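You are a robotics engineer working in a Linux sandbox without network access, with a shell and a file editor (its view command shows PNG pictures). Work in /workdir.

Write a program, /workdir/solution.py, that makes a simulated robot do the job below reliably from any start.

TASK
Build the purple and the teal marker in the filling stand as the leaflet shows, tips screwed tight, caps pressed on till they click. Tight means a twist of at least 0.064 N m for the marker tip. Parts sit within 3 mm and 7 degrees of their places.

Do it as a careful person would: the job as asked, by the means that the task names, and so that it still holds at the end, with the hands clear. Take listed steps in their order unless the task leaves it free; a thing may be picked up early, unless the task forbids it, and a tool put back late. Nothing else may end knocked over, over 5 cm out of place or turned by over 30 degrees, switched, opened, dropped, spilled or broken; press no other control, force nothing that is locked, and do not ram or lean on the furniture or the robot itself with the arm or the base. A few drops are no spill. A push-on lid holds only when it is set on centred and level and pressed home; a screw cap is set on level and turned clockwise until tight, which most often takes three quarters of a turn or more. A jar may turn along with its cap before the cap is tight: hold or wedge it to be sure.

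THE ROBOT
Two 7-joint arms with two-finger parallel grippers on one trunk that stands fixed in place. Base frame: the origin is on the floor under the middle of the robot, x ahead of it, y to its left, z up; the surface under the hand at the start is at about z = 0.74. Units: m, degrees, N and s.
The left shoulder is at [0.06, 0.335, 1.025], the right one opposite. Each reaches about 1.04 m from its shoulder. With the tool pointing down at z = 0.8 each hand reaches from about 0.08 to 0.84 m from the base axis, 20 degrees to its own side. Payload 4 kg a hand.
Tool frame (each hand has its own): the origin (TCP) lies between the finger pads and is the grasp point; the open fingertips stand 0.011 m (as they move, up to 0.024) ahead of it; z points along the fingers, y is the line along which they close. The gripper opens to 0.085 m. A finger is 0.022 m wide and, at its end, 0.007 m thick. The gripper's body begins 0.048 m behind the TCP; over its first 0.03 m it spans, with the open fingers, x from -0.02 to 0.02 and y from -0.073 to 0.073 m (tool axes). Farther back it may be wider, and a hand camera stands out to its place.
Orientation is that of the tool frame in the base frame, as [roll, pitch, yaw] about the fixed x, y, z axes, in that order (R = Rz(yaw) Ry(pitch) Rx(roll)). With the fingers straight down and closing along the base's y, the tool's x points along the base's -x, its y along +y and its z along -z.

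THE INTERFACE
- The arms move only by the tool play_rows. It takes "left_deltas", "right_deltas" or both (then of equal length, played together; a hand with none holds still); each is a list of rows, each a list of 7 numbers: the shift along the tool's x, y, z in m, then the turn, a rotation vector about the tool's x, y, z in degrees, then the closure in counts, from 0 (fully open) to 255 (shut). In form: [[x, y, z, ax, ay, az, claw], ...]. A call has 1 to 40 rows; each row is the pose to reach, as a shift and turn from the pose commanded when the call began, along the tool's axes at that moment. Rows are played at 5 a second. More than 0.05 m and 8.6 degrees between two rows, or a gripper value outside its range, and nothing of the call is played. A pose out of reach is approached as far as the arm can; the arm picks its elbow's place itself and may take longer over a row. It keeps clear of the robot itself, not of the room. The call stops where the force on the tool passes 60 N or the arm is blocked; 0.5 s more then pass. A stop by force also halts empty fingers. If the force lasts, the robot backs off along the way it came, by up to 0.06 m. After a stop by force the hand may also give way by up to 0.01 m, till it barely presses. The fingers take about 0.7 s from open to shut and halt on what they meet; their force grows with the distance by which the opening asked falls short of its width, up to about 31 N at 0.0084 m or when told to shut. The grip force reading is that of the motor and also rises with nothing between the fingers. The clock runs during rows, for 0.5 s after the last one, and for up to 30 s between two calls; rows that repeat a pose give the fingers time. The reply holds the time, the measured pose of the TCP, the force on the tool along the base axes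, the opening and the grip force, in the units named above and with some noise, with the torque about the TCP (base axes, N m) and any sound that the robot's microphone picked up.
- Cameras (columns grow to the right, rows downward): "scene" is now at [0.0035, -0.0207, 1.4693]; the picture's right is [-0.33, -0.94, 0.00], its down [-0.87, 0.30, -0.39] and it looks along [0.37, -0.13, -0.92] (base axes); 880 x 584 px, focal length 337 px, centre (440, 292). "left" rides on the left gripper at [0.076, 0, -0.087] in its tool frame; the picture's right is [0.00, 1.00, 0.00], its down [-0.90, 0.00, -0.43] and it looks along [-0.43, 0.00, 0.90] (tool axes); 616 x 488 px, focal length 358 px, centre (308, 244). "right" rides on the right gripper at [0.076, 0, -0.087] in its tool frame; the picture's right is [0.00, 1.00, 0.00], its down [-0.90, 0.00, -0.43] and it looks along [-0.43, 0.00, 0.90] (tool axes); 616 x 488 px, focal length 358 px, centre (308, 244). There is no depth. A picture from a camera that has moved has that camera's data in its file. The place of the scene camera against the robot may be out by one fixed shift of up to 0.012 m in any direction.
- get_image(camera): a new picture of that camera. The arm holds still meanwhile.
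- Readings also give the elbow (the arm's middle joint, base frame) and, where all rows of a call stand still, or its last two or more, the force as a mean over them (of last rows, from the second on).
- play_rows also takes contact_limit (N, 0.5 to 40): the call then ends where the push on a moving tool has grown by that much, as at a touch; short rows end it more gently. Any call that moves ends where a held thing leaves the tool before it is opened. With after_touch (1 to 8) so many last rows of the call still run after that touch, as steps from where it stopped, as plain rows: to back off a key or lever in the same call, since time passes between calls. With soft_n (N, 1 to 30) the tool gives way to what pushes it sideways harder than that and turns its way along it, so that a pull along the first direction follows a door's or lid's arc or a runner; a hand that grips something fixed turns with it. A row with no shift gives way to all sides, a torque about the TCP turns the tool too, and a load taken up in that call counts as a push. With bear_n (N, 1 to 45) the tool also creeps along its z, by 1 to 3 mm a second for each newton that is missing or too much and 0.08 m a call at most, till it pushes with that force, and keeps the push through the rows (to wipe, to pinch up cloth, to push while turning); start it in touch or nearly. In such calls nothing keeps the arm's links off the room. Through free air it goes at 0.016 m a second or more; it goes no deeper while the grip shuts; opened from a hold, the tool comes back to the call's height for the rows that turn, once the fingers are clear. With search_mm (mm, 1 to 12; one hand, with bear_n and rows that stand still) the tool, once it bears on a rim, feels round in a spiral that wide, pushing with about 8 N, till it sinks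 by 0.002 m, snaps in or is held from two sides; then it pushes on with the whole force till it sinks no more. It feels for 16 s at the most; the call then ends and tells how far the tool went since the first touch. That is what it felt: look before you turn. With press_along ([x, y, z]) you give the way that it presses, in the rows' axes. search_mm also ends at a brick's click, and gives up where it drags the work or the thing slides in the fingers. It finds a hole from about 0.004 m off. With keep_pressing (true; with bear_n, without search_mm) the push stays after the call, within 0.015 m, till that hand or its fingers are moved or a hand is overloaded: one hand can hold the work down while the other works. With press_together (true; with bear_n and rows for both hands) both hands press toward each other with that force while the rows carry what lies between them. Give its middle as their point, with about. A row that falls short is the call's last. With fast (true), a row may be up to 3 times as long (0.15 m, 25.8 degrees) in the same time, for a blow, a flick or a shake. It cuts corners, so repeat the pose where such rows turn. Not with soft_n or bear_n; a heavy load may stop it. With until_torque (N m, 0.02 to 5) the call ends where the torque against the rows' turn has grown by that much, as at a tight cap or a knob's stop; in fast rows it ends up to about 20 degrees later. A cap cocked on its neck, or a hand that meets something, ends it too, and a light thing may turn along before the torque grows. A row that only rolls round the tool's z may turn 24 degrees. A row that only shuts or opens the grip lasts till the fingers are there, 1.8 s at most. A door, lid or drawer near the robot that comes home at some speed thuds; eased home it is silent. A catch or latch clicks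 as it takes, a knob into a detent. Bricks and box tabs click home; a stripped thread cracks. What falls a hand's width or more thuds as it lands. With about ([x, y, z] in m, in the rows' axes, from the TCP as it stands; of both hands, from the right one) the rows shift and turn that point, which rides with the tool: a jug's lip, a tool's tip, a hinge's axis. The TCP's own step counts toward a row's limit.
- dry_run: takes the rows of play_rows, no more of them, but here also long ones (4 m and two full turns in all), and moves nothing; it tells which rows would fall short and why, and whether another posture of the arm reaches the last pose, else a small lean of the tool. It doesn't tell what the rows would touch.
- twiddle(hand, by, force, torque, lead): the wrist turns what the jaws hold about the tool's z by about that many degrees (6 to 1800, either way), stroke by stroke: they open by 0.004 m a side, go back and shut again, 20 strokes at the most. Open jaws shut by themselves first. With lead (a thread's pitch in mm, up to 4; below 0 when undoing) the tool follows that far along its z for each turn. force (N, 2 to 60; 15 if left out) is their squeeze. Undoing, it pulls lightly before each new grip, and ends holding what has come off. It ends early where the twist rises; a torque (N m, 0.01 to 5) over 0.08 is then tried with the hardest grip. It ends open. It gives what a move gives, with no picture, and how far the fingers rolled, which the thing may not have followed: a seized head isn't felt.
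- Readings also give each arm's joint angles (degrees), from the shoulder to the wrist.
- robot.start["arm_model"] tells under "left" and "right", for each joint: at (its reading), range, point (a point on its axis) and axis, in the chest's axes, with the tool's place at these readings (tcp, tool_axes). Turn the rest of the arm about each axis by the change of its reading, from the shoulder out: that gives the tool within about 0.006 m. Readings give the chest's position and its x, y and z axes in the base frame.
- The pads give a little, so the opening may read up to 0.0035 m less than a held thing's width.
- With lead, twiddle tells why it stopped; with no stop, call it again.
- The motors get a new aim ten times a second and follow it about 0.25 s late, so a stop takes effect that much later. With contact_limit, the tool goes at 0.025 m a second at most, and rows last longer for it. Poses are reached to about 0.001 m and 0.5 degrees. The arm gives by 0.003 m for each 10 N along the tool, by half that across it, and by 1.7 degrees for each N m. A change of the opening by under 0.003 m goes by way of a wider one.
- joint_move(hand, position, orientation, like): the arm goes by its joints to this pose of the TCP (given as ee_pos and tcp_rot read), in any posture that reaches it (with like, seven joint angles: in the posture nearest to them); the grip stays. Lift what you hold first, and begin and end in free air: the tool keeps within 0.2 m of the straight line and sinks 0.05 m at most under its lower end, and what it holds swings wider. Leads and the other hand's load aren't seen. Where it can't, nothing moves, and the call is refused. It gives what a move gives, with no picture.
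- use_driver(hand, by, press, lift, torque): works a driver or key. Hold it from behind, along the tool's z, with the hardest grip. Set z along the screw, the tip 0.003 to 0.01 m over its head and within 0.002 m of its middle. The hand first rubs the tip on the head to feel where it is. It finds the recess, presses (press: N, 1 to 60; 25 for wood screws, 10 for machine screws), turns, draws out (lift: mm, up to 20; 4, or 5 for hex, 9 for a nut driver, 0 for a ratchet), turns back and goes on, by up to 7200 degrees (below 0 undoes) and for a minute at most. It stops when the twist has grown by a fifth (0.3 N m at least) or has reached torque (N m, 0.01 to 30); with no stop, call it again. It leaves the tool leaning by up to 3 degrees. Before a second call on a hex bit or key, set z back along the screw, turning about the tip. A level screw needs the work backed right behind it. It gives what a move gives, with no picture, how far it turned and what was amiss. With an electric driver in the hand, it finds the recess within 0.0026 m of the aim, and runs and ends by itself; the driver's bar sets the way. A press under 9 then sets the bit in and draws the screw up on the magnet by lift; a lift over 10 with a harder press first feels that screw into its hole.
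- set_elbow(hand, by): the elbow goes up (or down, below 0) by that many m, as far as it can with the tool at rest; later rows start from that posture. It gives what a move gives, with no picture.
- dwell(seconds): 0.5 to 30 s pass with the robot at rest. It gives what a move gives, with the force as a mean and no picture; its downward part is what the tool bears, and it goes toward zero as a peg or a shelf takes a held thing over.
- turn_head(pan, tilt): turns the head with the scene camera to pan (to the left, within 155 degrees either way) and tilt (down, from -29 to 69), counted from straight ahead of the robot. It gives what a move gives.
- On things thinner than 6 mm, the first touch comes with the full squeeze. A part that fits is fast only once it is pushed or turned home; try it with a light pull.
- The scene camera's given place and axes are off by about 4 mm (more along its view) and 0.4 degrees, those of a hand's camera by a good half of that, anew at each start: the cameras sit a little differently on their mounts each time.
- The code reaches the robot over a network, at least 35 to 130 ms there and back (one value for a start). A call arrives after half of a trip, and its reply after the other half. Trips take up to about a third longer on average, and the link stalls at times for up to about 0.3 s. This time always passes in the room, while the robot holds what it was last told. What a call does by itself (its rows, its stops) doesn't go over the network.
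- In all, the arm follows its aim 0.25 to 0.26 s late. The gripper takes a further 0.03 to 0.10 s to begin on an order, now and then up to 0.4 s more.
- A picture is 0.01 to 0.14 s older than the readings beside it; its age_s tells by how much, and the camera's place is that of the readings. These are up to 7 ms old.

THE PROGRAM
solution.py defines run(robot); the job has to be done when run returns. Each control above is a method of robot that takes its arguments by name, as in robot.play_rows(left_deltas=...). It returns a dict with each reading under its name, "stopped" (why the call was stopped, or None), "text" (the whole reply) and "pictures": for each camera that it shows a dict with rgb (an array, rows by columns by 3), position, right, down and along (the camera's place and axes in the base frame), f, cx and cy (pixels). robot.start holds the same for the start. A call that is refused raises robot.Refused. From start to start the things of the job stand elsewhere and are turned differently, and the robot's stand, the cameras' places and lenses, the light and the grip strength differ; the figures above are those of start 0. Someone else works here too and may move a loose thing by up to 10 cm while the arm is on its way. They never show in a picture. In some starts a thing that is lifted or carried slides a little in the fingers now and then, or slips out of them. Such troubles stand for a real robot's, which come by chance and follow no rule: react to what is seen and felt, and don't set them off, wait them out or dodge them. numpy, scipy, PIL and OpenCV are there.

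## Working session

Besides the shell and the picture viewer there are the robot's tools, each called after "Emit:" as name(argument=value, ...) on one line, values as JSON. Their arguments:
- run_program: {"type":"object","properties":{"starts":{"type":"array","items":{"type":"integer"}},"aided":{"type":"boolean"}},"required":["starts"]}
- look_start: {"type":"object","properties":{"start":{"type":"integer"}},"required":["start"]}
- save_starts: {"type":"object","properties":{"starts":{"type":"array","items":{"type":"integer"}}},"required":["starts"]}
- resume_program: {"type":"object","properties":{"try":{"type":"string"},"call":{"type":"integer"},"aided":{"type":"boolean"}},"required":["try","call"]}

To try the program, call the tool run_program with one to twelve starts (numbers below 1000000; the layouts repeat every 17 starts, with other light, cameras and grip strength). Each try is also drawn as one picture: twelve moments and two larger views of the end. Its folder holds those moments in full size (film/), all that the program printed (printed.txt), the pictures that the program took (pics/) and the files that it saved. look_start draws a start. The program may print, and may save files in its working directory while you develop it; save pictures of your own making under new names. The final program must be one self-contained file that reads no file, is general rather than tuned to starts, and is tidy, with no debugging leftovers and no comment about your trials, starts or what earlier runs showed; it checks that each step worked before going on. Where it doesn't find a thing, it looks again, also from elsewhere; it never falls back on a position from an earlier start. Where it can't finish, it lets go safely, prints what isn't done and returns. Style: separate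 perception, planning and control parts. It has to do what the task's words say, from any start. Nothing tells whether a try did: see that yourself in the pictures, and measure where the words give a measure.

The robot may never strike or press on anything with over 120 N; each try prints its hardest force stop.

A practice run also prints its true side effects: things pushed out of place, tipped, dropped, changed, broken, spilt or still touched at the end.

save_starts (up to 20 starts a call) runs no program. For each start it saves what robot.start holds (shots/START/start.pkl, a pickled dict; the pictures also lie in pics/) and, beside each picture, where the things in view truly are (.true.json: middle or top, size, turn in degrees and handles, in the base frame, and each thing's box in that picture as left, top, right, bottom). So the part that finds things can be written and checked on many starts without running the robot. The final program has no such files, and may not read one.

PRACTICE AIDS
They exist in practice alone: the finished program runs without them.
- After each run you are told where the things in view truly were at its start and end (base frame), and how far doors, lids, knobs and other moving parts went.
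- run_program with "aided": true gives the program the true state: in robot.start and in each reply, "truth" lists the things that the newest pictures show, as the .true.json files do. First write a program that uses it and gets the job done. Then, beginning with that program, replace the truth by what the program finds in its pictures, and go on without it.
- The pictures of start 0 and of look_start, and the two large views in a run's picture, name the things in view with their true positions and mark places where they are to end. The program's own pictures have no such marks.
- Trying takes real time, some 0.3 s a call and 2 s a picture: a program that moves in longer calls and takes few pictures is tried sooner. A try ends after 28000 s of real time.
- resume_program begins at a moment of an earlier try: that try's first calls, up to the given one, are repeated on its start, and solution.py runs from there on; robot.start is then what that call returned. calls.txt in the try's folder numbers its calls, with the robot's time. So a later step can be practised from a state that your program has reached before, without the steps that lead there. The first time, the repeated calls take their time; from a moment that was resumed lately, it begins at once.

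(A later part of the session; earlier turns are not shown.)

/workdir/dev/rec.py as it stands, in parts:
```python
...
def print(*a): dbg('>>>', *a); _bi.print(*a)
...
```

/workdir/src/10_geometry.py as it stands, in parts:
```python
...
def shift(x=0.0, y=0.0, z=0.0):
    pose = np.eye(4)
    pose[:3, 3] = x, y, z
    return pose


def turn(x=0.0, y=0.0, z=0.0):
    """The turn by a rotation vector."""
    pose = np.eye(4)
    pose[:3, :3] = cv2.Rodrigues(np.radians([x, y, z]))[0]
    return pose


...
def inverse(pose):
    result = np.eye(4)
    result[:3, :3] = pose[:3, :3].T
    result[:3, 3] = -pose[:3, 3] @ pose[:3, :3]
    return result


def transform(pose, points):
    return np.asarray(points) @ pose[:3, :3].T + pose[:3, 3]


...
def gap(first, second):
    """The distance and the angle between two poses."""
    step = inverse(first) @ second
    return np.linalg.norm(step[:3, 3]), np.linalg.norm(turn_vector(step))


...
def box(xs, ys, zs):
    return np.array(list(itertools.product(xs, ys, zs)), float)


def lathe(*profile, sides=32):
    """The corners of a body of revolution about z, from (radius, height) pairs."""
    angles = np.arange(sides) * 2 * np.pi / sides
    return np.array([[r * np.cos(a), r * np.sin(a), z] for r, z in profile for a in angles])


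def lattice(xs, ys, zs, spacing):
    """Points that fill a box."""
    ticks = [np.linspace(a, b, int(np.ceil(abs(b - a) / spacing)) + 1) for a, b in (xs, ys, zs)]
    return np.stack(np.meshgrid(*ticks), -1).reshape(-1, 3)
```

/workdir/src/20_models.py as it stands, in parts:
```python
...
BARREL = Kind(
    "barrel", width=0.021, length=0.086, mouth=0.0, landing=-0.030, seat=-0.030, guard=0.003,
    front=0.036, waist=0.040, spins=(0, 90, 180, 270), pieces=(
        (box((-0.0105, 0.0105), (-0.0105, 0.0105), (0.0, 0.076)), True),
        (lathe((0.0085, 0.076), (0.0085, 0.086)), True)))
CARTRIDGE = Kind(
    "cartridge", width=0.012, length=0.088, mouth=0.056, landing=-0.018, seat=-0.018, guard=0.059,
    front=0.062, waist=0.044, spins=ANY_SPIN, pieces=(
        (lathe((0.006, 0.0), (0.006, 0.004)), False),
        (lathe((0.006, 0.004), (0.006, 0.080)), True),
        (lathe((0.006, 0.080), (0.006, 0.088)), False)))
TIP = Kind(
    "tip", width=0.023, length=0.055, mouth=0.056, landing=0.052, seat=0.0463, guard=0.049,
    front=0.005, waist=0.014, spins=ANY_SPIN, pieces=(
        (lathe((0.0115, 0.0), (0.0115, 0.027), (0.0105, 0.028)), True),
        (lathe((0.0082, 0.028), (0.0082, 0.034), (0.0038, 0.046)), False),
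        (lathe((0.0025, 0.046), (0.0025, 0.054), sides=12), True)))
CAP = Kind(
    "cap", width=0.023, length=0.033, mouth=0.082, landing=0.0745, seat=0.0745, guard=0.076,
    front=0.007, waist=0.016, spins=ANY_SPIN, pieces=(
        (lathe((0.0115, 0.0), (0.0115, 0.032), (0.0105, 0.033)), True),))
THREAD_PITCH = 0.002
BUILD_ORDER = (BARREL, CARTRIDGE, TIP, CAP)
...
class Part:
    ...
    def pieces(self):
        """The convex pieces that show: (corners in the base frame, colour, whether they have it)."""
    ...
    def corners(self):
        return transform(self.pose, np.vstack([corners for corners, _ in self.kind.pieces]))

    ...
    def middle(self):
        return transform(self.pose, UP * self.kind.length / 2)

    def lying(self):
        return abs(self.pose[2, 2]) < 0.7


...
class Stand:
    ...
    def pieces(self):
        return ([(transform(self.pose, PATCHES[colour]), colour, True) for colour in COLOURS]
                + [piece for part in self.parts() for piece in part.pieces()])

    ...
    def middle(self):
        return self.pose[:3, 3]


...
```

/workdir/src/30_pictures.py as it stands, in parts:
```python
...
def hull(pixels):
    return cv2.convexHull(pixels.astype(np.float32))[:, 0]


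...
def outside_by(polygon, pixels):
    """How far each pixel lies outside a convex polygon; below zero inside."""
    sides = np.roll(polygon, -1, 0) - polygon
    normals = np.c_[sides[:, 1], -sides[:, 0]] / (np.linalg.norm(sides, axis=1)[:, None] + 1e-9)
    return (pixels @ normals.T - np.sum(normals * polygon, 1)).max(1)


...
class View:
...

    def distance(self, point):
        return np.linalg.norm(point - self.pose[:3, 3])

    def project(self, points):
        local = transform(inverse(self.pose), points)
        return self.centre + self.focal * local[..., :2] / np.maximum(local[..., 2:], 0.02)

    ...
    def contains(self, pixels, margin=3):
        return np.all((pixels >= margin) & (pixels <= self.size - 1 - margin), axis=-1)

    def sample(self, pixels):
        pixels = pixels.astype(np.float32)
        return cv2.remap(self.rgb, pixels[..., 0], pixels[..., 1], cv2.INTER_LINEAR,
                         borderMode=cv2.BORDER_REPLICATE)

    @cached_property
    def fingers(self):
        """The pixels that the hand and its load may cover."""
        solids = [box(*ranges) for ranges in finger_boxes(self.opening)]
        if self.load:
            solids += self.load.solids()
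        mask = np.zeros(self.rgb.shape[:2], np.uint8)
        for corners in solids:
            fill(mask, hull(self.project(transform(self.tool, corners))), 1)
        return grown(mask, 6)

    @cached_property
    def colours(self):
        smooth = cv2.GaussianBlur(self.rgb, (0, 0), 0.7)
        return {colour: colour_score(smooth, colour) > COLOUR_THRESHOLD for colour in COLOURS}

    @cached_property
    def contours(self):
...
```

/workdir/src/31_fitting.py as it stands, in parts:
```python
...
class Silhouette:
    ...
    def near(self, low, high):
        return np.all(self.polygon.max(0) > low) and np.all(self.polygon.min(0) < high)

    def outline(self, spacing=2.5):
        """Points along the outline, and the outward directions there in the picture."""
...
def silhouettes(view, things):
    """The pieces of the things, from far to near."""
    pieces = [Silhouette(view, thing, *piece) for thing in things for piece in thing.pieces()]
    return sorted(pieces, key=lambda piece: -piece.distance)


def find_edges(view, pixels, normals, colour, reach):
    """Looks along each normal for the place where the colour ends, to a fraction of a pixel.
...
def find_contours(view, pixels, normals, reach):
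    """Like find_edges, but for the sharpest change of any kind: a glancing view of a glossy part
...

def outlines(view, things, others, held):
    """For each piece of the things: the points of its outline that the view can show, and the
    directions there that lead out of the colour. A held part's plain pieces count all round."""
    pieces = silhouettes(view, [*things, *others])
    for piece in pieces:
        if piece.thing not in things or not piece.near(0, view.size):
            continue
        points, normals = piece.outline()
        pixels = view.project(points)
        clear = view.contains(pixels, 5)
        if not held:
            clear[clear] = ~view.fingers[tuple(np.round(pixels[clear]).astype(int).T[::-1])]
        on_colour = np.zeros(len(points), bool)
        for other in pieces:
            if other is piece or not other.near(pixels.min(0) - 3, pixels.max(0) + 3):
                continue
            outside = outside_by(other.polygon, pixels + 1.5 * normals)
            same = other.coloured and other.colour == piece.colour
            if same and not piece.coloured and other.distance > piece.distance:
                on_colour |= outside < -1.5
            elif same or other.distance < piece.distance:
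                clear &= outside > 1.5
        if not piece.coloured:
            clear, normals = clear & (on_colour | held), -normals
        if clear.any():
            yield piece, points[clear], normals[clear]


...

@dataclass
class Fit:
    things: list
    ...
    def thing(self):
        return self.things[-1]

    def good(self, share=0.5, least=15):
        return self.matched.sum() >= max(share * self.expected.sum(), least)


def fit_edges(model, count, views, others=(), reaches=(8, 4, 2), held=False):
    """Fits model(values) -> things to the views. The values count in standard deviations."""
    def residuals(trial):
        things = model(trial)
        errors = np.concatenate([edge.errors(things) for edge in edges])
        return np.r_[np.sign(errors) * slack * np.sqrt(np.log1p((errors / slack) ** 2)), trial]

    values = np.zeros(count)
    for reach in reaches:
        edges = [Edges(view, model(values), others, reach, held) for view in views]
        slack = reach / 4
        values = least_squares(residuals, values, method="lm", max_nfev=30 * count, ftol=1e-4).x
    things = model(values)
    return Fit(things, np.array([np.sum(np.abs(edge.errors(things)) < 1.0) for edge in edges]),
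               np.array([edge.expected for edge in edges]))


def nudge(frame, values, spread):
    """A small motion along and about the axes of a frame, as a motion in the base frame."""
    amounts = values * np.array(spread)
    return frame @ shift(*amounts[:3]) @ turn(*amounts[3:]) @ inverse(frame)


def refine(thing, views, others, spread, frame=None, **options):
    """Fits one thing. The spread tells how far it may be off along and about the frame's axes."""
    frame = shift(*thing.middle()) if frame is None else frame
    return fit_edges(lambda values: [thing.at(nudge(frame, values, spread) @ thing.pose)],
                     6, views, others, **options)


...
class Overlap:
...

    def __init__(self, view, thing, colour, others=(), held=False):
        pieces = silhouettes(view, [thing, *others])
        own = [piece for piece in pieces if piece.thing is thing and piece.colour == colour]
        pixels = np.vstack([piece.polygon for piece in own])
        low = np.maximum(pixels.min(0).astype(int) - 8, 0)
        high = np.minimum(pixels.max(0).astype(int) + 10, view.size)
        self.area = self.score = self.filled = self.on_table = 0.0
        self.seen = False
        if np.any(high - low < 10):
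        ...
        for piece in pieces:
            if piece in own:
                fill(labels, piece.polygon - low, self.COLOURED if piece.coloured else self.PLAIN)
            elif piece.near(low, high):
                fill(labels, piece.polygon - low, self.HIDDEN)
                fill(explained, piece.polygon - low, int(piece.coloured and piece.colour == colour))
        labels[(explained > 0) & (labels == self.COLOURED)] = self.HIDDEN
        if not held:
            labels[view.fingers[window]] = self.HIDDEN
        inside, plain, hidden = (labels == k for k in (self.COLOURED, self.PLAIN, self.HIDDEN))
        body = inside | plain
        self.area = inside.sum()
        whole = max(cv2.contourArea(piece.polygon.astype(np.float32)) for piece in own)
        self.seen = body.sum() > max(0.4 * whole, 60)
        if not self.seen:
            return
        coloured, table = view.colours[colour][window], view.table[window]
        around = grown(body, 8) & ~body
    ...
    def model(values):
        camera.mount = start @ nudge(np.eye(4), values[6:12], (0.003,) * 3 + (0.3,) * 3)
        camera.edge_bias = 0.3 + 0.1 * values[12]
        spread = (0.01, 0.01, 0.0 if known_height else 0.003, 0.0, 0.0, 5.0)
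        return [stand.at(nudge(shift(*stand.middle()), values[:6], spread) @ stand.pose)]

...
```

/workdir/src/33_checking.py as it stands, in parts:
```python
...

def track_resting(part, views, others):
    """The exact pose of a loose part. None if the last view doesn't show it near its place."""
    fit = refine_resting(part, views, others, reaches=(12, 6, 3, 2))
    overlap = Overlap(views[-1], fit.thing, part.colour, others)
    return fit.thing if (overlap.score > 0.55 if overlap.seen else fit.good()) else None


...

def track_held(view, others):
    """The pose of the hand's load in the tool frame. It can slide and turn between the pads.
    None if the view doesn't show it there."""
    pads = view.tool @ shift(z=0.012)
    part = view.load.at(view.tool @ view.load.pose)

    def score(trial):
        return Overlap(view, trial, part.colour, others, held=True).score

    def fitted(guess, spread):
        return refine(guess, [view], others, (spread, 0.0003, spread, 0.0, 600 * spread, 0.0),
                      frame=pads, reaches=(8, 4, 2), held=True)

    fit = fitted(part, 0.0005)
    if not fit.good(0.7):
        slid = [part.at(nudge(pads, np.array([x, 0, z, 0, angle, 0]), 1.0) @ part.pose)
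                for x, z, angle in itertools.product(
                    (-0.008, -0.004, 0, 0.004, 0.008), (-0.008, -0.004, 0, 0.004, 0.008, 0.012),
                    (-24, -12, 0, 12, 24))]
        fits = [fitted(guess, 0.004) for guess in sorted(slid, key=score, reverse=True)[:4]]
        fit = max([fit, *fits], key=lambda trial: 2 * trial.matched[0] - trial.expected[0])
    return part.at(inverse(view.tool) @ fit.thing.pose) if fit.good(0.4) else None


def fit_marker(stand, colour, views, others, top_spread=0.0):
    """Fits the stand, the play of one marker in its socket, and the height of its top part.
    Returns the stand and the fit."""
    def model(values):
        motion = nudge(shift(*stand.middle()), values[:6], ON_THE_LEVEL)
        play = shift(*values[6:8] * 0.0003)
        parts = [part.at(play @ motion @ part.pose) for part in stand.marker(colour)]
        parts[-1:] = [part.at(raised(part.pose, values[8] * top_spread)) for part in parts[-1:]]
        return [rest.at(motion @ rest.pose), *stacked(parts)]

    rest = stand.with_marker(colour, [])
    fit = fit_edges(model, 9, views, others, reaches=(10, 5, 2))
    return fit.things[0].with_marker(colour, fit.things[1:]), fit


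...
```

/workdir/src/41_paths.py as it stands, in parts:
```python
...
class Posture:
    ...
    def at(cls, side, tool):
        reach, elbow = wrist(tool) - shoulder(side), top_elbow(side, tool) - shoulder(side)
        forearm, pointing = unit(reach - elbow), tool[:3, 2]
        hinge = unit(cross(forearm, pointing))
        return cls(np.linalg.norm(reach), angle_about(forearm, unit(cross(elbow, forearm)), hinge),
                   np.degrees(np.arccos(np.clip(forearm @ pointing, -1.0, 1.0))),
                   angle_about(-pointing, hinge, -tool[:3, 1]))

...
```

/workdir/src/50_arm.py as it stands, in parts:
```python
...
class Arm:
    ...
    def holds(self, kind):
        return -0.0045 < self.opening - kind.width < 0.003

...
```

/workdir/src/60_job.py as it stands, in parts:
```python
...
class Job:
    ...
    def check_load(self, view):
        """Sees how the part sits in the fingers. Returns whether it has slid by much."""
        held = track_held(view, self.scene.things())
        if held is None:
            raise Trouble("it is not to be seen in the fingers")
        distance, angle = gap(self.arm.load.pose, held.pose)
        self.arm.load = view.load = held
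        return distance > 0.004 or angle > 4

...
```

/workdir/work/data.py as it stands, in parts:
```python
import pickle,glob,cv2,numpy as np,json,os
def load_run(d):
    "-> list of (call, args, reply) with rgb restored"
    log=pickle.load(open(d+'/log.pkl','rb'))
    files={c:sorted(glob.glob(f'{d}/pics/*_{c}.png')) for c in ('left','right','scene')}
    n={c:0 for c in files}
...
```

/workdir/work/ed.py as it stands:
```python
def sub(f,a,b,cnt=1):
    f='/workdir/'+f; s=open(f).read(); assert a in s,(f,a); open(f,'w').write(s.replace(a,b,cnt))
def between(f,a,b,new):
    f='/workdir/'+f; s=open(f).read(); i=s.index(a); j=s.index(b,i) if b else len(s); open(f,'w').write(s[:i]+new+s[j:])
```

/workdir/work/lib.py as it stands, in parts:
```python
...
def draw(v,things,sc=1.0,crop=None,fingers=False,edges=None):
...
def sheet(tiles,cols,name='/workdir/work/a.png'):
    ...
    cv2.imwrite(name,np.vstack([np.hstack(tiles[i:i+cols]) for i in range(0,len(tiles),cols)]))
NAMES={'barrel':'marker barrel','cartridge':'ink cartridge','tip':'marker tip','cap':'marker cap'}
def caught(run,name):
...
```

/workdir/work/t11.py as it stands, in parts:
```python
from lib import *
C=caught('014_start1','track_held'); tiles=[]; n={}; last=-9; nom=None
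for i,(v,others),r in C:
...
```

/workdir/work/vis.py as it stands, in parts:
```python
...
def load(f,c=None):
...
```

View /workdir/work/a.png

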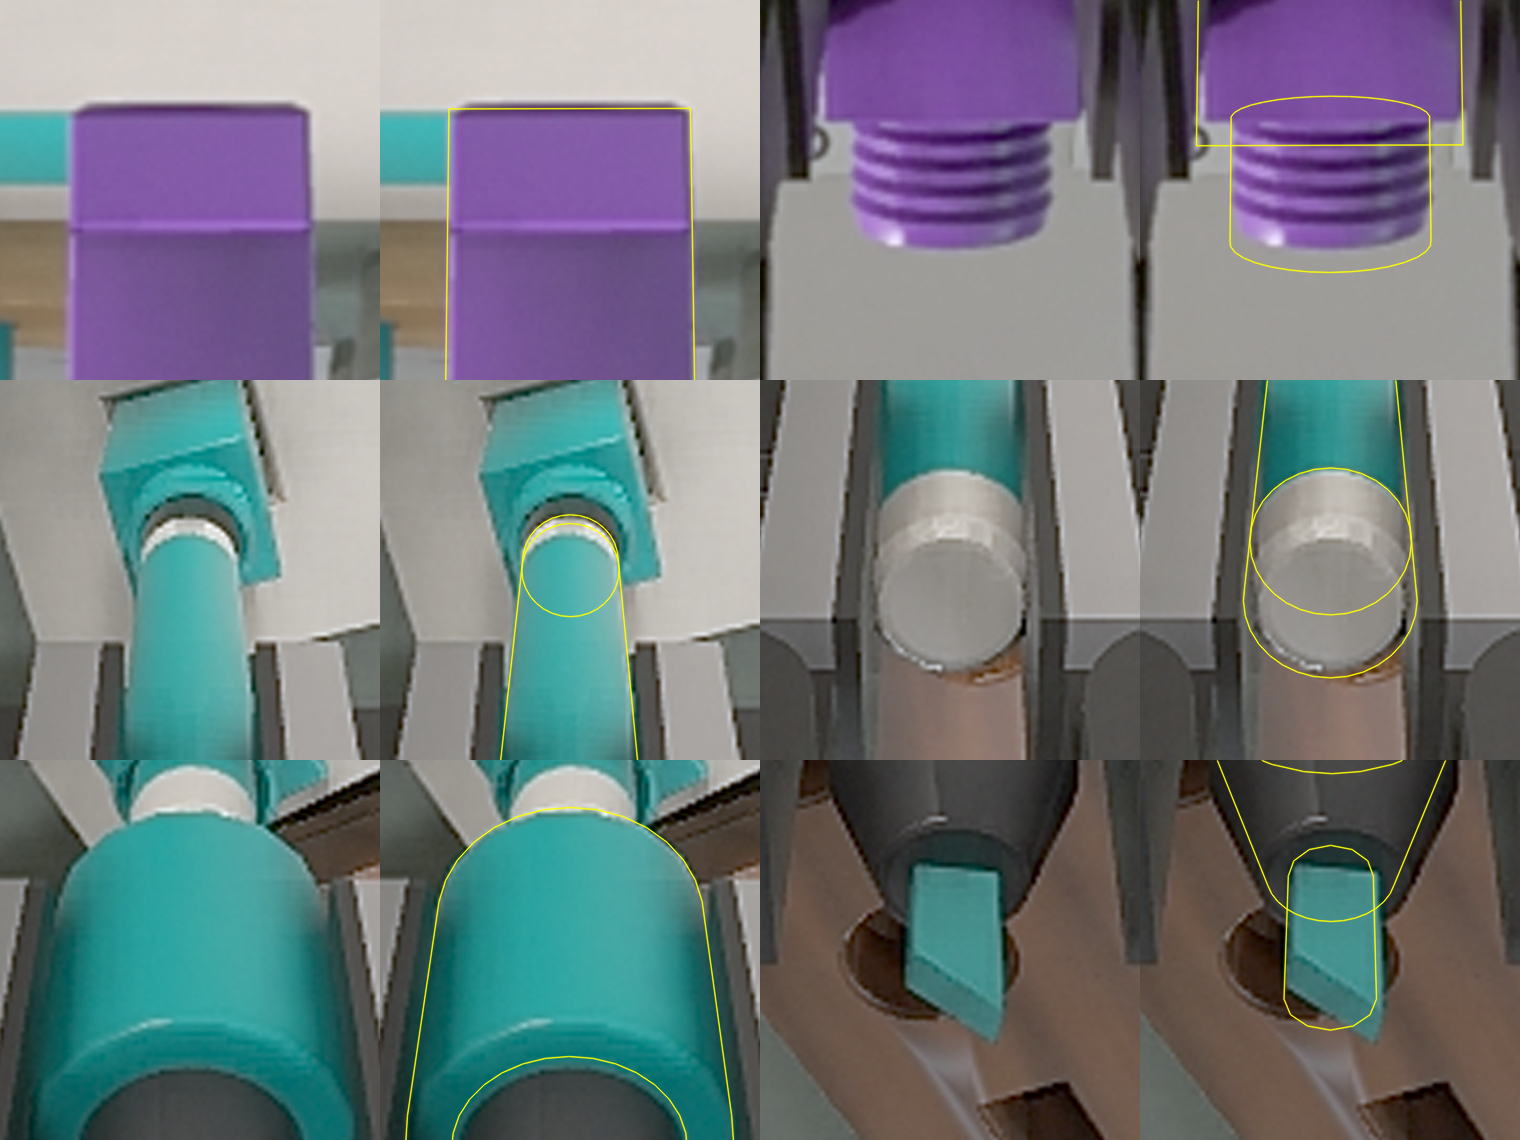

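```bash
cd /workdir/work; cat > t12.py <<'E'
from lib import *
import sys
# joint shape fit with brightness edges: resting views + in-hand views
CR=caught('014_start1','track_resting'); CH=caught('014_start1','track_held')
def shape(name,q):
    if name=='barrel':
        a,b,h,r,L,c=q
        return ((np.vstack([box((-a+c,a-c),(-a+c,a-c),(0,)),box((-a,a),(-a,a),(c,)),box((-b,b),(-b,b),(h,))]),True),(lathe((r,h),(r,L-.001),(r-.0007,L)),True))
    if name=='cartridge':
        r,h1,h2,L,c=q
        return ((lathe((r-c,0),(r,c),(r,h1)),False),(lathe((r,h1),(r,h2)),True),(lathe((r,h2),(r,L-c),(r-c,L)),False))
    if name=='tip':
        r,h,c,r1,h1,r2,h2=q
        return ((lathe((r,0),(r,h-c),(r-c,h)),True),(lathe((r1,h),(r1,h1),(r2,h2)),False))
    r,L,c=q
    return ((lathe((r,0),(r,L-c),(r-c,L)),True),)
Q0={'barrel':[10.5,10.5,76,8.5,86,1],'cartridge':[6,4,80,88,1],'tip':[11.7,28,1,8.4,35,4.3,46],'cap':[11.4,33,1]}
tiles=[]
for K in BUILD_ORDER:
    cases=[]  # (part, views, spread, frame, held)
    for i,(p,vs,o),r in CR:
        if p.kind is K and r is not None and len(vs)==2:
            cases.append((r,vs,(.002,.002,0.0005 if K is CARTRIDGE else 0,0,0,2*r.lying()),shift(*r.middle()),False))
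    n={}; last=-9; nom=None
    for i,(v,others),r in CH:
        k=v.load.key
        if nom is None or nom.key!=k or (k[0] is BARREL and i-last>12): nom=Part(*k,v.load.pose); n[k]=0
        last=i; n[k]+=1
        if k[0] is K and n[k]<=2: cases.append((nom.at(v.tool@nom.pose),[v],(.0005,.0003,.0005,.3,.5,0.3),v.tool@shift(z=.012),True))
    q=np.array(Q0[K.name])*1e-3; X=np.zeros((len(cases),6))
    def things(q,X):
        k=replace(K,pieces=shape(K.name,q)); return [replace(c[0],kind=k,pose=nudge(c[3],x,c[2])@c[0].pose) for c,x in zip(cases,X)]
    for reach in (4,3,2,1.5):
        obs=[]
        for ci,(c,t) in enumerate(zip(cases,things(q,X))):
            for v in c[1]:
                for piece,pts,nr in outlines(v,[t],(),True):
                    px=v.project(pts); off,f=find_contours(v,px,nr,reach)
                    if not c[4]: f&=~v.fingers[tuple(np.round(px).astype(int).T[::-1])]
                    pi=[j for j,pp in enumerate(t.pieces()) if np.allclose(np.linalg.norm(pp[0][:,None]-piece.corners[None],axis=-1).min(0),0)][0]
                    obs.append((ci,v,pi,(px+off[:,None]*nr)[f]))
        def res(z):
            q_=z[:len(q)]*1e-3; X_=z[len(q):].reshape(-1,6); T=things(q_,X_); out=[]
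            for ci,v,pi,px in obs: out.append(outside_by(hull(v.project(T[ci].pieces()[pi][0])*10).astype(float)/10,px))
            e=np.concatenate(out); return np.r_[np.sign(e)*.4*np.sqrt(np.log1p((e/.4)**2)),X_.ravel(),(z[:len(q)]-Q0[K.name])/1.0]
        z=least_squares(res,np.r_[q*1e3,X.ravel()],diff_step=None,jac=lambda z:np.array([(res(z+d)-res(z-d))/0.04 for d in np.eye(len(z))*.02]).T,max_nfev=8).x; q=z[:len(q)]*1e-3; X=z[len(q):].reshape(-1,6)
    print(K.name,(q*1e3).round(2),len(cases)); print((X*np.array([c[2] for c in cases])*[1e3,1e3,1e3,1,1,1]).round(1))
    for c,t in list(zip(cases,things(q,X)))[:2]+list(zip(cases,things(q,X)))[-1:]:
        v=c[1][-1]; tiles.append(draw(v,[t],380,(v.project(t.middle()),100 if K is not BARREL else 160)))
sheet(tiles,4)
E
time python t12.py
```

```text
barrel [10.48 10.38 75.53  8.42 85.8   1.2 ] 9
[[ 0.2 -0.1 -0.   0.   0.  -0. ]
 [ 0.3 -0.2  0.  -0.   0.   0. ]
 [ 0.   1.1 -0.  -0.  -0.  -0.2]
 [ 0.2  0.2  0.   0.   0.  -0.1]
 [ 0.5 -0.1  1.  -0.   0.2 -0. ]
 [ 0.6 -0.1  1.  -0.   0.2 -0. ]
 [ 0.4  0.1  0.1  0.  -0.6  0.1]
 [-0.4  0.   0.3  0.  -0.1 -0.1]
 [-0.4  0.   0.3  0.  -0.1 -0.1]]
cartridge [ 6.05  2.3  79.91 88.12  1.81] 6
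[[ 0.  -0.   0.2 -0.  -0.   0. ]
 [-0.   0.   0.1 -0.   0.   0. ]
 [ 0.6  0.2  0.6  0.1  0.2  0. ]
 [ 0.5  0.2  0.5  0.1  0.2  0. ]
 [-0.1  0.  -0.1  0.2  0.2  0. ]
 [-0.   0.  -0.2  0.2  0.2  0. ]]
tip [11.65 28.44  1.43  8.   37.99  4.48 46.1 ] 6
[[ 0.1  0.1 -0.   0.   0.   0. ]
 [ 0.1  0.  -0.   0.   0.  -0. ]
 [-0.1 -0.   0.  -0.3  0.   0. ]
 [-0.1 -0.   0.  -0.3  0.   0. ]
 [-0.3  0.1 -0.1  0.2  0.2 -0. ]
 [-0.4  0.1 -0.1  0.1 -0.1 -0. ]]
cap [11.32 32.98  1.02] 3
[[-0.1  0.1 -0.   0.  -0.  -0. ]
 [-0.2  0.  -0.2 -0.   0.1 -0. ]
 [-0.2  0.  -0.1  0.  -0.   0. ]]
real	0m21.594s
user	0m30.006s
sys	0m0.369s
```

View /workdir/work/a.png

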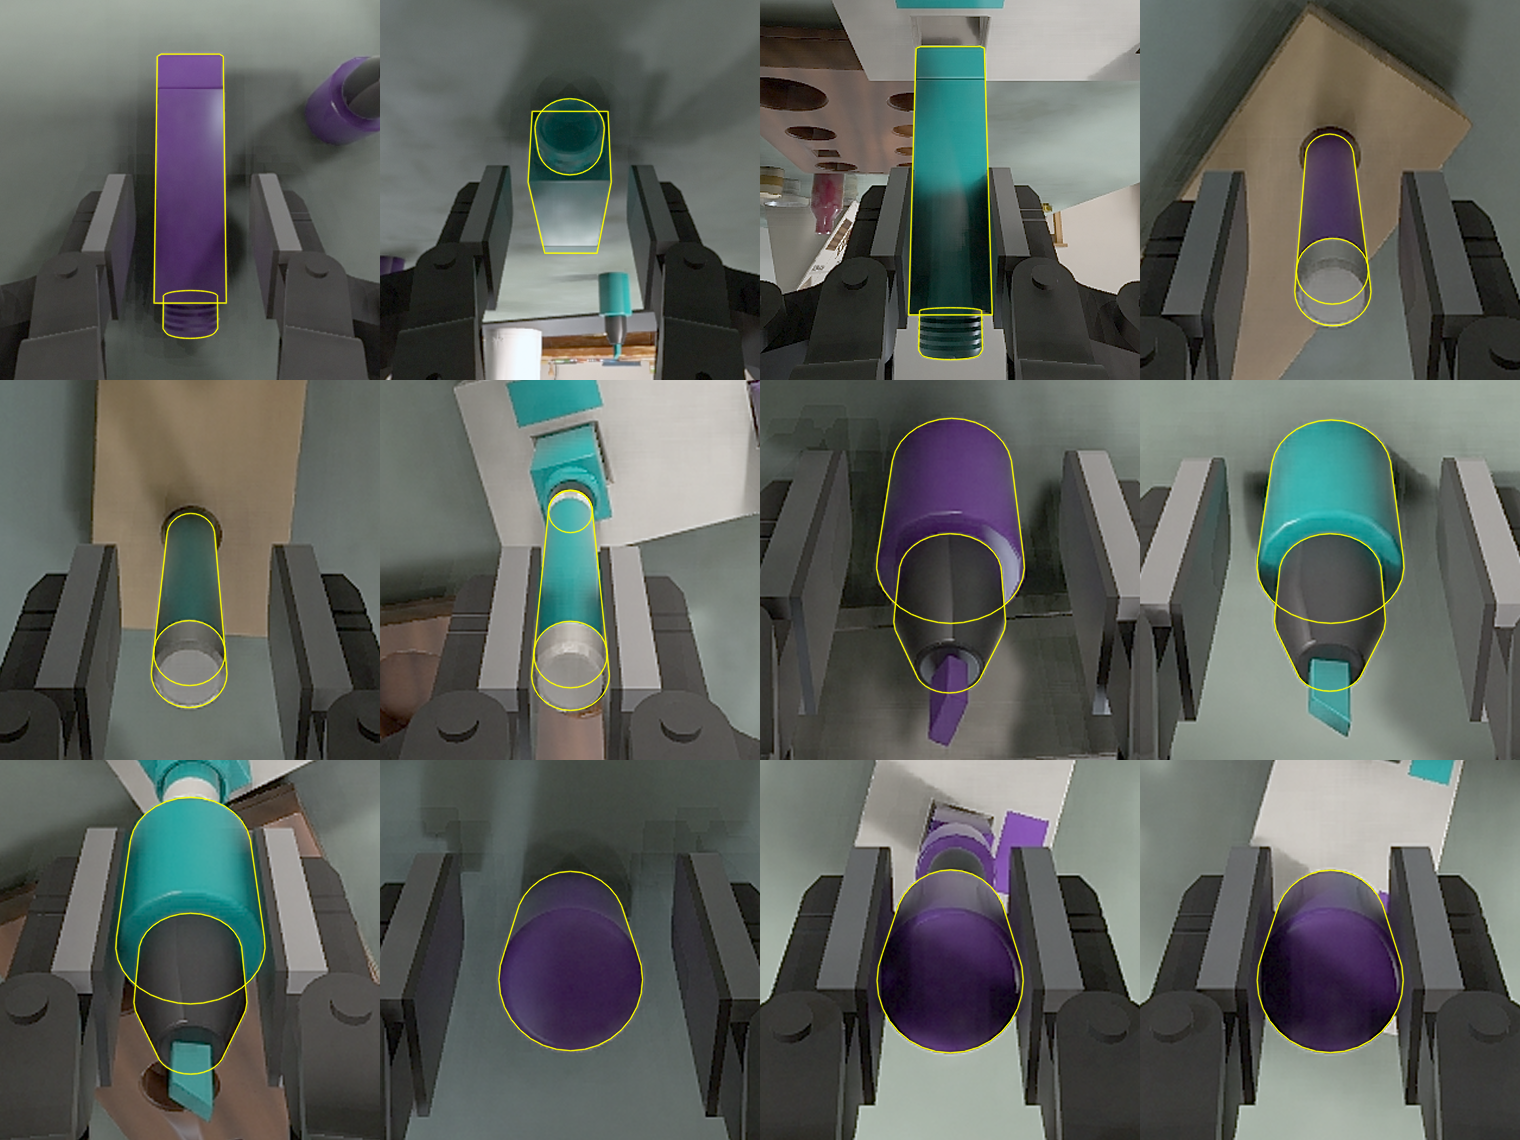

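```bash
cd /workdir/work; cat > e1.py <<'E'
from ed import *
sub('src/20_models.py','''        (box((-0.0105, 0.0105), (-0.0105, 0.0105), (0.0, 0.076)), True),
        (lathe((0.0085, 0.076), (0.0085, 0.086)), True)))''','''        (np.vstack([box((-half, half), (-half, half), (z,)) for half, z in
                    ((0.0093, 0.0), (0.0105, 0.0012), (0.0104, 0.0757))]), True),
        (lathe((0.0084, 0.0757), (0.0084, 0.085), (0.0077, 0.086)), True)))''')
sub('src/20_models.py','''        (lathe((0.006, 0.0), (0.006, 0.004)), False),
        (lathe((0.006, 0.004), (0.006, 0.080)), True),
        (lathe((0.006, 0.080), (0.006, 0.088)), False)))''','''        (lathe((0.0043, 0.0), (0.00605, 0.0018), (0.00605, 0.0024)), False),
        (lathe((0.00605, 0.0024), (0.00605, 0.080)), True),
        (lathe((0.00605, 0.080), (0.00605, 0.0863), (0.0043, 0.088)), False)))''')
sub('src/20_models.py','''        (lathe((0.0115, 0.0), (0.0115, 0.027), (0.0105, 0.028)), True),
        (lathe((0.0082, 0.028), (0.0082, 0.034), (0.0038, 0.046)), False),
        (lathe((0.0025, 0.046), (0.0025, 0.054), sides=12), True)))''','''        (lathe((0.01165, 0.0), (0.01165, 0.027), (0.0102, 0.0284)), True),
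        (lathe((0.008, 0.0284), (0.008, 0.038), (0.0045, 0.046)), False),
        (lathe((0.0025, 0.046), (0.0025, 0.054), sides=12), True)))''')
sub('src/20_models.py','"tip", width=0.023,','"tip", width=0.0233,')
sub('src/20_models.py','"cap", width=0.023,','"cap", width=0.0226,')
sub('src/20_models.py','(lathe((0.0115, 0.0), (0.0115, 0.032), (0.0105, 0.033)), True),))','(lathe((0.0113, 0.0), (0.0113, 0.032), (0.0103, 0.033)), True),))')

between('src/31_fitting.py','def outlines(','@dataclass\nclass Fit','''def outlines(view, things, others, sharp):
    """For each piece of the things: the points of its outline that the view can show, and the
    directions there that lead out of the colour. Plain pieces count only against a colour,
    unless any sharp edge will do."""
    pieces = silhouettes(view, [*things, *others])
    for piece in pieces:
        if piece.thing not in things or not piece.near(0, view.size):
            continue
        points, normals = piece.outline()
        pixels = view.project(points)
        clear = view.contains(pixels, 5)
        if not view.holds(piece.thing):
            clear[clear] = ~view.fingers[tuple(np.round(pixels[clear]).astype(int).T[::-1])]
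        on_colour = np.zeros(len(points), bool)
        for other in pieces:
            if other is piece or not other.near(pixels.min(0) - 3, pixels.max(0) + 3):
                continue
            outside = outside_by(other.polygon, pixels + 1.5 * normals)
            same = other.coloured and other.colour == piece.colour
            if same and not piece.coloured and other.distance > piece.distance:
                on_colour |= outside < -1.5
            elif same or other.distance < piece.distance:
                clear &= outside > 1.5
        if not piece.coloured:
            clear, normals = clear & (on_colour | sharp), -normals
        if clear.any():
            yield piece, points[clear], normals[clear]


class Edges:
    """The edges of some things in one view, paired with points of their models."""

    def __init__(self, view, things, others, reach, sharp):
        self.view, self.sharp, self.expected, self.groups = view, sharp, 0, []
        for piece, points, normals in outlines(view, things, others, sharp):
            pixels = view.project(points)
            offsets, found = (find_contours(view, pixels, normals, reach) if sharp
                              else find_edges(view, pixels, normals, piece.colour, reach))
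            self.expected += len(points)
            self.groups.append((things.index(piece.thing),
                                transform(inverse(piece.thing.pose), points[found]),
                                (pixels + offsets[:, None] * normals)[found], normals[found]))

    def errors(self, things):
        return np.concatenate([np.zeros(0)] + [
            np.sum((self.view.project(transform(things[index].pose, points)) - pixels) * normals, 1)
            for index, points, pixels, normals in self.groups
        ]) - (0.0 if self.sharp else self.view.camera.edge_bias)


''')
sub('src/31_fitting.py','reaches=(8, 4, 2), held=False):','reaches=(8, 4, 2), sharp=False):')
sub('src/31_fitting.py','Edges(view, model(values), others, reach, held)','Edges(view, model(values), others, reach, sharp)')
sub('src/31_fitting.py','def __init__(self, view, thing, colour, others=(), held=False):','def __init__(self, view, thing, colour, others=()):')
sub('src/31_fitting.py','''        if not held:
            labels[view.fingers[window]] = self.HIDDEN
''','''        labels[view.fingers[window]] = self.HIDDEN
''')
sub('src/30_pictures.py','''    def distance(self, point):''','''    def holds(self, thing):
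        return bool(self.load) and isinstance(thing, Part) and thing.key == self.load.key

    def distance(self, point):''')
between('src/33_checking.py','def track_held(','def fit_marker(','''def outline_support(view, part, shifts):
    """How much of a held part's outline lies on edges, with its colour inside, for each shift."""
    pieces, points, normals = zip(*outlines(view, [part], (), sharp=True))
    coloured = np.concatenate([np.full(len(own), piece.coloured) for piece, own in zip(pieces, points)])
    pixels, normals = view.project(np.vstack(points) + shifts[:, None]), np.vstack(normals)
    edges = view.sample(pixels, view.contours)
    doubled = (normals @ (1, 1j)) ** 2
    clear = np.maximum(edges[..., 0] * doubled.real + edges[..., 1] * doubled.imag, 0)
    inside, outside = (view.sample(pixels[:, coloured] + reach * normals[coloured],
                                   view.colours[part.colour].view(np.uint8)).mean(1) for reach in (-3, 3))
    return clear.mean(1) + 0.3 * (inside - outside)


def track_held(view):
    """The pose of the hand's load in the tool frame. It can slide and turn between the pads, but
    counts as unmoved unless another pose fits clearly better. None if it is not seen there."""
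    pads = view.tool @ shift(z=0.012)
    part = view.load.at(view.tool @ view.load.pose)

    def merit(trial):
        distance, angle = gap(part.pose, trial.pose)
        return outline_support(view, trial, np.zeros((1, 3)))[0] - 2.0 * distance - 0.002 * angle

    def fitted(guess, spread):
        return refine(guess, [view], (), (spread, 0.0003, spread, 0.0, 600 * spread, 0.0),
                      frame=pads, reaches=(3, 2, 1.5), sharp=True)

    shifts = lattice((-0.012, 0.012), (0.0, 0.0), (-0.012, 0.018), 0.0007) @ pads[:3, :3].T
    guesses = []
    for angle in range(-32, 33, 4):
        turned = part.at(pads @ turn(y=angle) @ inverse(pads) @ part.pose)
        best = shifts[np.argmax(outline_support(view, turned, shifts))]
        guesses.append(turned.at(shift(*best) @ turned.pose))
    unmoved = fitted(part, 0.0002)
    slid = max((fitted(guess, 0.003) for guess in sorted(guesses, key=merit, reverse=True)[:4]),
               key=lambda fit: merit(fit.thing))
    fit = slid if merit(slid.thing) > merit(unmoved.thing) + 0.04 else unmoved
    track_held.info = merit(unmoved.thing), merit(slid.thing), fit.matched / fit.expected
    return part.at(inverse(view.tool) @ fit.thing.pose) if fit.good() else None


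''')
sub('src/30_pictures.py','''    def sample(self, pixels):
        pixels = pixels.astype(np.float32)
        return cv2.remap(self.rgb, pixels[..., 0], pixels[..., 1], cv2.INTER_LINEAR,
                         borderMode=cv2.BORDER_REPLICATE)''','''    def sample(self, pixels, image=None):
        pixels = pixels.astype(np.float32)
        return cv2.remap(self.rgb if image is None else image, pixels[..., 0], pixels[..., 1],
                         cv2.INTER_LINEAR, borderMode=cv2.BORDER_REPLICATE)''')
between('src/30_pictures.py','    @cached_property\n    def contours','    @cached_property\n    def tint','''    @cached_property
    def contours(self):
        """For each pixel, a vector of length up to one that tells how clear an edge runs through
        it. Its angle is twice that of the edge's normal."""
        smooth = cv2.GaussianBlur(self.rgb, (0, 0), 0.8)
        slopes = (cv2.Sobel(smooth, -1, 1, 0) + 1j * cv2.Sobel(smooth, -1, 0, 1)) / (smooth + 40)
        doubled = np.sum(slopes ** 2, -1) / (np.sum(np.abs(slopes) ** 2, -1) + 0.8 ** 2)
        return np.dstack([doubled.real, doubled.imag]).astype(np.float32)

''')
sub('src/60_job.py','track_held(view, self.scene.things())','track_held(view)')
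E
python e1.py
cat > t13.py <<'E'
from lib import *
import time
C=caught('014_start1','track_held'); n={}; last=-9; nom=None; rng=np.random.default_rng(0)
for i,(v,others),r in C:
    k=v.load.key
    if nom is None or nom.key!=k or (k[0] is BARREL and i-last>12): nom=Part(*k,v.load.pose); n[k]=0
    last=i; n[k]+=1
    if n[k]>3: continue
    out=[]; t0=time.time()
    for trial in range(5):
        d=rng.uniform(-1,1,3)*[0.006,0.008,15]*(0,.2,.4,1,1)[trial]
        v.load=nom.at(nudge(shift(z=.012),np.array([d[0],0,d[1],0,d[2],0]),1.0)@nom.pose)
        q=track_held(v)
        if q is None: out.append('None'); continue
        e=inverse(nom.pose)@q.pose
        out.append('%5.1f %5.1f %5.1f (%.2f %.2f %.2f)'%(np.hypot(*e[:2,3])*1e3,e[2,3]*1e3,gap(nom.pose,q.pose)[1],*track_held.info[:2],track_held.info[2][0]))
    print(i,str(nom)[-9:],' | '.join(out),'%.1fs'%((time.time()-t0)/5))
E
python t13.py
```

```text
33 le barrel   1.9  -1.4   1.5 (0.69 0.89 0.71) |   0.4  -1.0   1.8 (0.80 0.89 0.64) |   0.5  -1.2   0.5 (0.91 0.89 0.65) |   1.6  -1.3   1.0 (0.70 0.85 0.71) |   1.3  -1.3   0.5 (0.26 0.85 0.70) 0.5s
35 le barrel   2.9  -0.9   0.6 (0.71 0.91 0.70) |   1.9  -1.4   1.5 (0.64 0.91 0.63) |   3.4  -0.9   1.4 (0.68 0.91 0.72) |   1.3  -1.3   0.6 (0.51 0.85 0.62) |   1.1  -1.3   0.3 (0.56 0.89 0.65) 0.5s
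91 al barrel   0.3  -0.0   0.1 (0.99 1.01 0.71) |   0.9   0.1   1.1 (0.98 1.01 0.70) |   0.3  -0.4   0.9 (0.64 0.99 0.82) |   0.3  -0.2   0.7 (0.71 0.99 0.85) |   0.4  -0.0   0.6 (0.71 1.00 0.83) 0.4s
108 al barrel   0.3  -0.1   0.0 (0.84 0.86 0.65) |   0.0   0.1   1.7 (0.86 0.86 0.76) |   0.9  -0.0   0.0 (0.76 0.84 0.74) |   0.9  -0.0   0.0 (0.42 0.85 0.71) |   0.9  -0.0   0.1 (0.40 0.82 0.70) 0.5s
110 al barrel   0.1  -0.1   0.0 (0.85 0.87 0.68) |   1.0  -0.0   0.3 (0.78 0.86 0.69) |   1.4  -0.1   1.3 (0.75 0.86 0.66) |   0.8   0.3   3.4 (0.64 0.83 0.78) |   1.2  -0.1   0.8 (0.61 0.86 0.68) 0.5sTraceback (most recent call last):
  File "/workdir/work/t13.py", line 13, in <module>
    q=track_held(v)
  File "<string>", line 940, in track_held
  File "<string>", line 917, in outline_support
  File "<string>", line 917, in <genexpr>
  File "<string>", line 430, in sample
cv2.error: OpenCV(4.12.0) /io/opencv/modules/imgproc/src/imgwarp.cpp:1703: error: (-215:Assertion failed) !_map1.empty() in function 'remap'
```

```bash
cd /workdir/work; cat > e2.py <<'E'
from ed import *
sub('src/31_fitting.py','''def fit_edges(model, count, views, others=(), reaches=(8, 4, 2), sharp=False):''','''def fit_edges(model, count, views, others=(), reaches=(8, 4, 2), sharp=False, start=0.0):''')
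sub('src/31_fitting.py','values = np.zeros(count)','values = np.zeros(count) + start')
between('src/33_checking.py','def outline_support(','def fit_marker(','''def outline_support(view, part, shifts):
    """How much of a held part's outline lies on edges, with its colour inside, for each shift."""
    pieces, points, normals = zip(*outlines(view, [part], (), sharp=True))
    coloured = np.repeat([piece.coloured for piece in pieces], [len(own) for own in points])
    pixels, normals = view.project(np.vstack(points) + shifts[:, None]), np.vstack(normals)
    edges, doubled = view.sample(pixels, view.contours), (normals @ (1, 1j)) ** 2
    clear = np.maximum(edges[..., 0] * doubled.real + edges[..., 1] * doubled.imag, 0)
    inside, outside = (view.sample(pixels + reach * normals, view.colours[part.colour].view(np.uint8))
                       for reach in (-3, 3))
    return np.mean(clear + 0.3 * coloured * (1.0 * inside - outside), axis=1)


def displacement(first, second):
    """How far the corners of a part lie apart in two poses, on average."""
    return np.linalg.norm(first.corners() - second.corners(), axis=1).mean()


def track_held(view):
    """The pose of the hand's load in the tool frame. It can slide and turn between the pads; the
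    less it has to have moved to fit the view, the better. None if it is not seen there."""
    pads = view.tool @ shift(z=0.012)
    part = view.load.at(view.tool @ view.load.pose)

    def moved(amounts):
        return part.at(nudge(pads, amounts, 1.0) @ part.pose)

    def merit(trial):
        return (outline_support(view, trial, np.zeros((1, 3)))[0]
                - 0.05 * np.log1p(displacement(part, trial) / 0.001))

    def fitted(amounts):
        play = 0.0002 + displacement(part, moved(amounts)) / 8
        spread = np.array([play, 0.0003, play, 0.2, 600 * play, 0.2])
        return refine(part, [view], (), spread, frame=pads, reaches=(3, 2, 1.5), sharp=True,
                      start=amounts / spread)

    shifts = lattice((-0.012, 0.012), (0.0, 0.0), (-0.012, 0.018), 0.0007)
    guesses = []
    for angle in range(-32, 33, 4):
        supports = outline_support(view, moved(np.r_[0, 0, 0, 0, angle, 0]), shifts @ pads[:3, :3].T)
        guesses.append(np.r_[shifts[np.argmax(supports)], 0, angle, 0])
    guesses.sort(key=lambda amounts: -merit(moved(amounts)))
    fit = max(map(fitted, [np.zeros(6), *guesses[:4]]), key=lambda trial: merit(trial.thing))
    track_held.info = merit(part), merit(fit.thing), fit.matched / fit.expected
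    return part.at(inverse(view.tool) @ fit.thing.pose) if fit.good() else None


''')
E
python e2.py; python t13.py
```

```text
33 le barrel   0.8  -1.2   0.0 (0.70 0.86 0.67) |   1.0  -0.9   2.5 (0.76 0.85 0.64) |   0.5  -1.2   0.5 (0.90 0.90 0.66) | None |   2.6  -0.9   6.3 (0.25 0.71 0.64) 0.3s
35 le barrel   0.7  -1.2   0.1 (0.72 0.87 0.54) |   3.0  -1.3   2.6 (0.63 0.85 0.62) |   0.9  -0.5   1.8 (0.68 0.86 0.70) | None |   0.8  -1.9   3.5 (0.59 0.80 0.71) 0.3s
91 al barrel   0.4   0.1   0.6 (1.00 0.99 0.81) |   0.5   0.0   0.8 (0.96 1.00 0.84) | None |   3.8  -2.3   5.0 (0.66 0.79 0.58) |   2.6  -0.2   2.5 (0.70 0.79 0.69) 0.3s
108 al barrel   0.8  -0.0   0.1 (0.82 0.84 0.71) |   0.2   0.1   1.6 (0.81 0.85 0.80) |   6.8   0.6   4.9 (0.69 0.76 0.55) |   1.2  -0.1   0.8 (0.42 0.77 0.71) | None 0.4s
110 al barrel   0.8  -0.0   0.1 (0.83 0.85 0.71) |   0.5   0.0   0.7 (0.68 0.82 0.79) |   1.4  -0.1   0.9 (0.73 0.83 0.69) |   6.7   2.1  11.7 (0.64 0.66 0.51) |   0.8  -0.0   0.4 (0.59 0.77 0.75) 0.4s
132 cartridge   0.9  -0.6   0.2 (0.51 0.70 0.74) |   1.0  -0.6   0.2 (0.53 0.69 0.78) |   0.8  -1.9   0.7 (0.40 0.69 0.75) |   6.0  -4.2   5.1 (0.53 0.65 0.61) |   1.0  -0.3   0.2 (0.37 0.61 0.73) 0.4s
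134 cartridge   1.3  -0.8   1.2 (0.52 0.70 0.73) |   1.6  -2.0   1.0 (0.43 0.66 0.66) |   4.0  -3.9   3.6 (0.44 0.53 0.53) |   1.1   1.3   4.7 (0.39 0.50 0.66) |   1.3  -0.1   1.7 (0.45 0.63 0.72) 0.3s
136 cartridge   1.3  -0.9   1.2 (0.52 0.69 0.73) |   1.5  -1.9   1.0 (0.51 0.69 0.70) |   1.5  -1.1   2.2 (0.32 0.53 0.59) |  15.1  -2.0  11.0 (0.30 0.48 0.57) |   3.8  -8.0   6.5 (0.30 0.47 0.72) 0.4s
197 cartridge   0.2   0.1   0.2 (0.74 0.75 0.77) |   1.9   0.8   1.5 (0.75 0.76 0.74) |   1.2   3.5   2.3 (0.56 0.69 0.69) |   0.4  -2.4   0.8 (0.61 0.73 0.70) | None 0.3s
200 cartridge   0.2   0.1   0.1 (0.74 0.75 0.73) |   0.6   0.9   0.2 (0.61 0.74 0.79) |   2.1   0.6   1.6 (0.45 0.68 0.72) | None |   3.4  -1.7   3.5 (0.37 0.52 0.58) 0.3s
219 urple tip   0.1   0.0   0.2 (0.68 0.69 0.83) |   0.1  -0.2   0.5 (0.59 0.66 0.85) |   2.0  -0.0   3.7 (0.34 0.48 0.58) |   0.6   0.1   1.0 (0.21 0.59 0.75) | None 0.5s
222 urple tip   0.1   0.0   0.2 (0.64 0.66 0.83) |   0.1   0.3   0.4 (0.45 0.62 0.81) |   0.2   1.1   1.8 (0.33 0.56 0.66) |   2.4  -0.8   5.4 (0.20 0.41 0.58) |   3.0  -1.4   7.4 (0.16 0.38 0.62) 0.5s
254 teal tip   0.3   0.2   0.2 (0.71 0.77 0.78) |   0.3   0.5   1.1 (0.51 0.72 0.63) |   0.7  -0.9   0.9 (0.42 0.73 0.72) |   0.1   0.6   0.3 (0.36 0.71 0.74) | None 0.5s
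256 teal tip   0.4   0.1   0.2 (0.68 0.75 0.78) |   0.4   0.4   0.6 (0.42 0.72 0.78) |   2.9  -0.4   3.6 (0.52 0.59 0.65) | None | None 0.5s
289 urple cap   0.2   0.1   0.0 (0.72 0.74 0.87) |   0.1   0.8   0.3 (0.66 0.71 0.88) |   1.2  -1.0   4.3 (0.32 0.48 0.63) |   6.7  -1.1  11.5 (0.11 0.56 0.67) |   3.7  -1.5  11.0 (0.18 0.48 0.64) 0.2s
292 urple cap   0.3   0.1   0.0 (0.75 0.77 0.84) |   0.3  -0.3   0.4 (0.62 0.75 0.86) |   0.5  -1.2   3.1 (0.55 0.57 0.64) |   6.2  -2.6   9.1 (0.27 0.61 0.55) | None 0.2s
294 urple cap   0.2   0.1   0.0 (0.77 0.76 0.84) |   0.1  -0.7   0.6 (0.43 0.75 0.79) |   2.8  -0.1   5.1 (0.40 0.56 0.62) |   0.3   4.0   2.7 (0.37 0.64 0.69) |   0.2   0.5   0.3 (0.15 0.66 0.84) 0.2s
```

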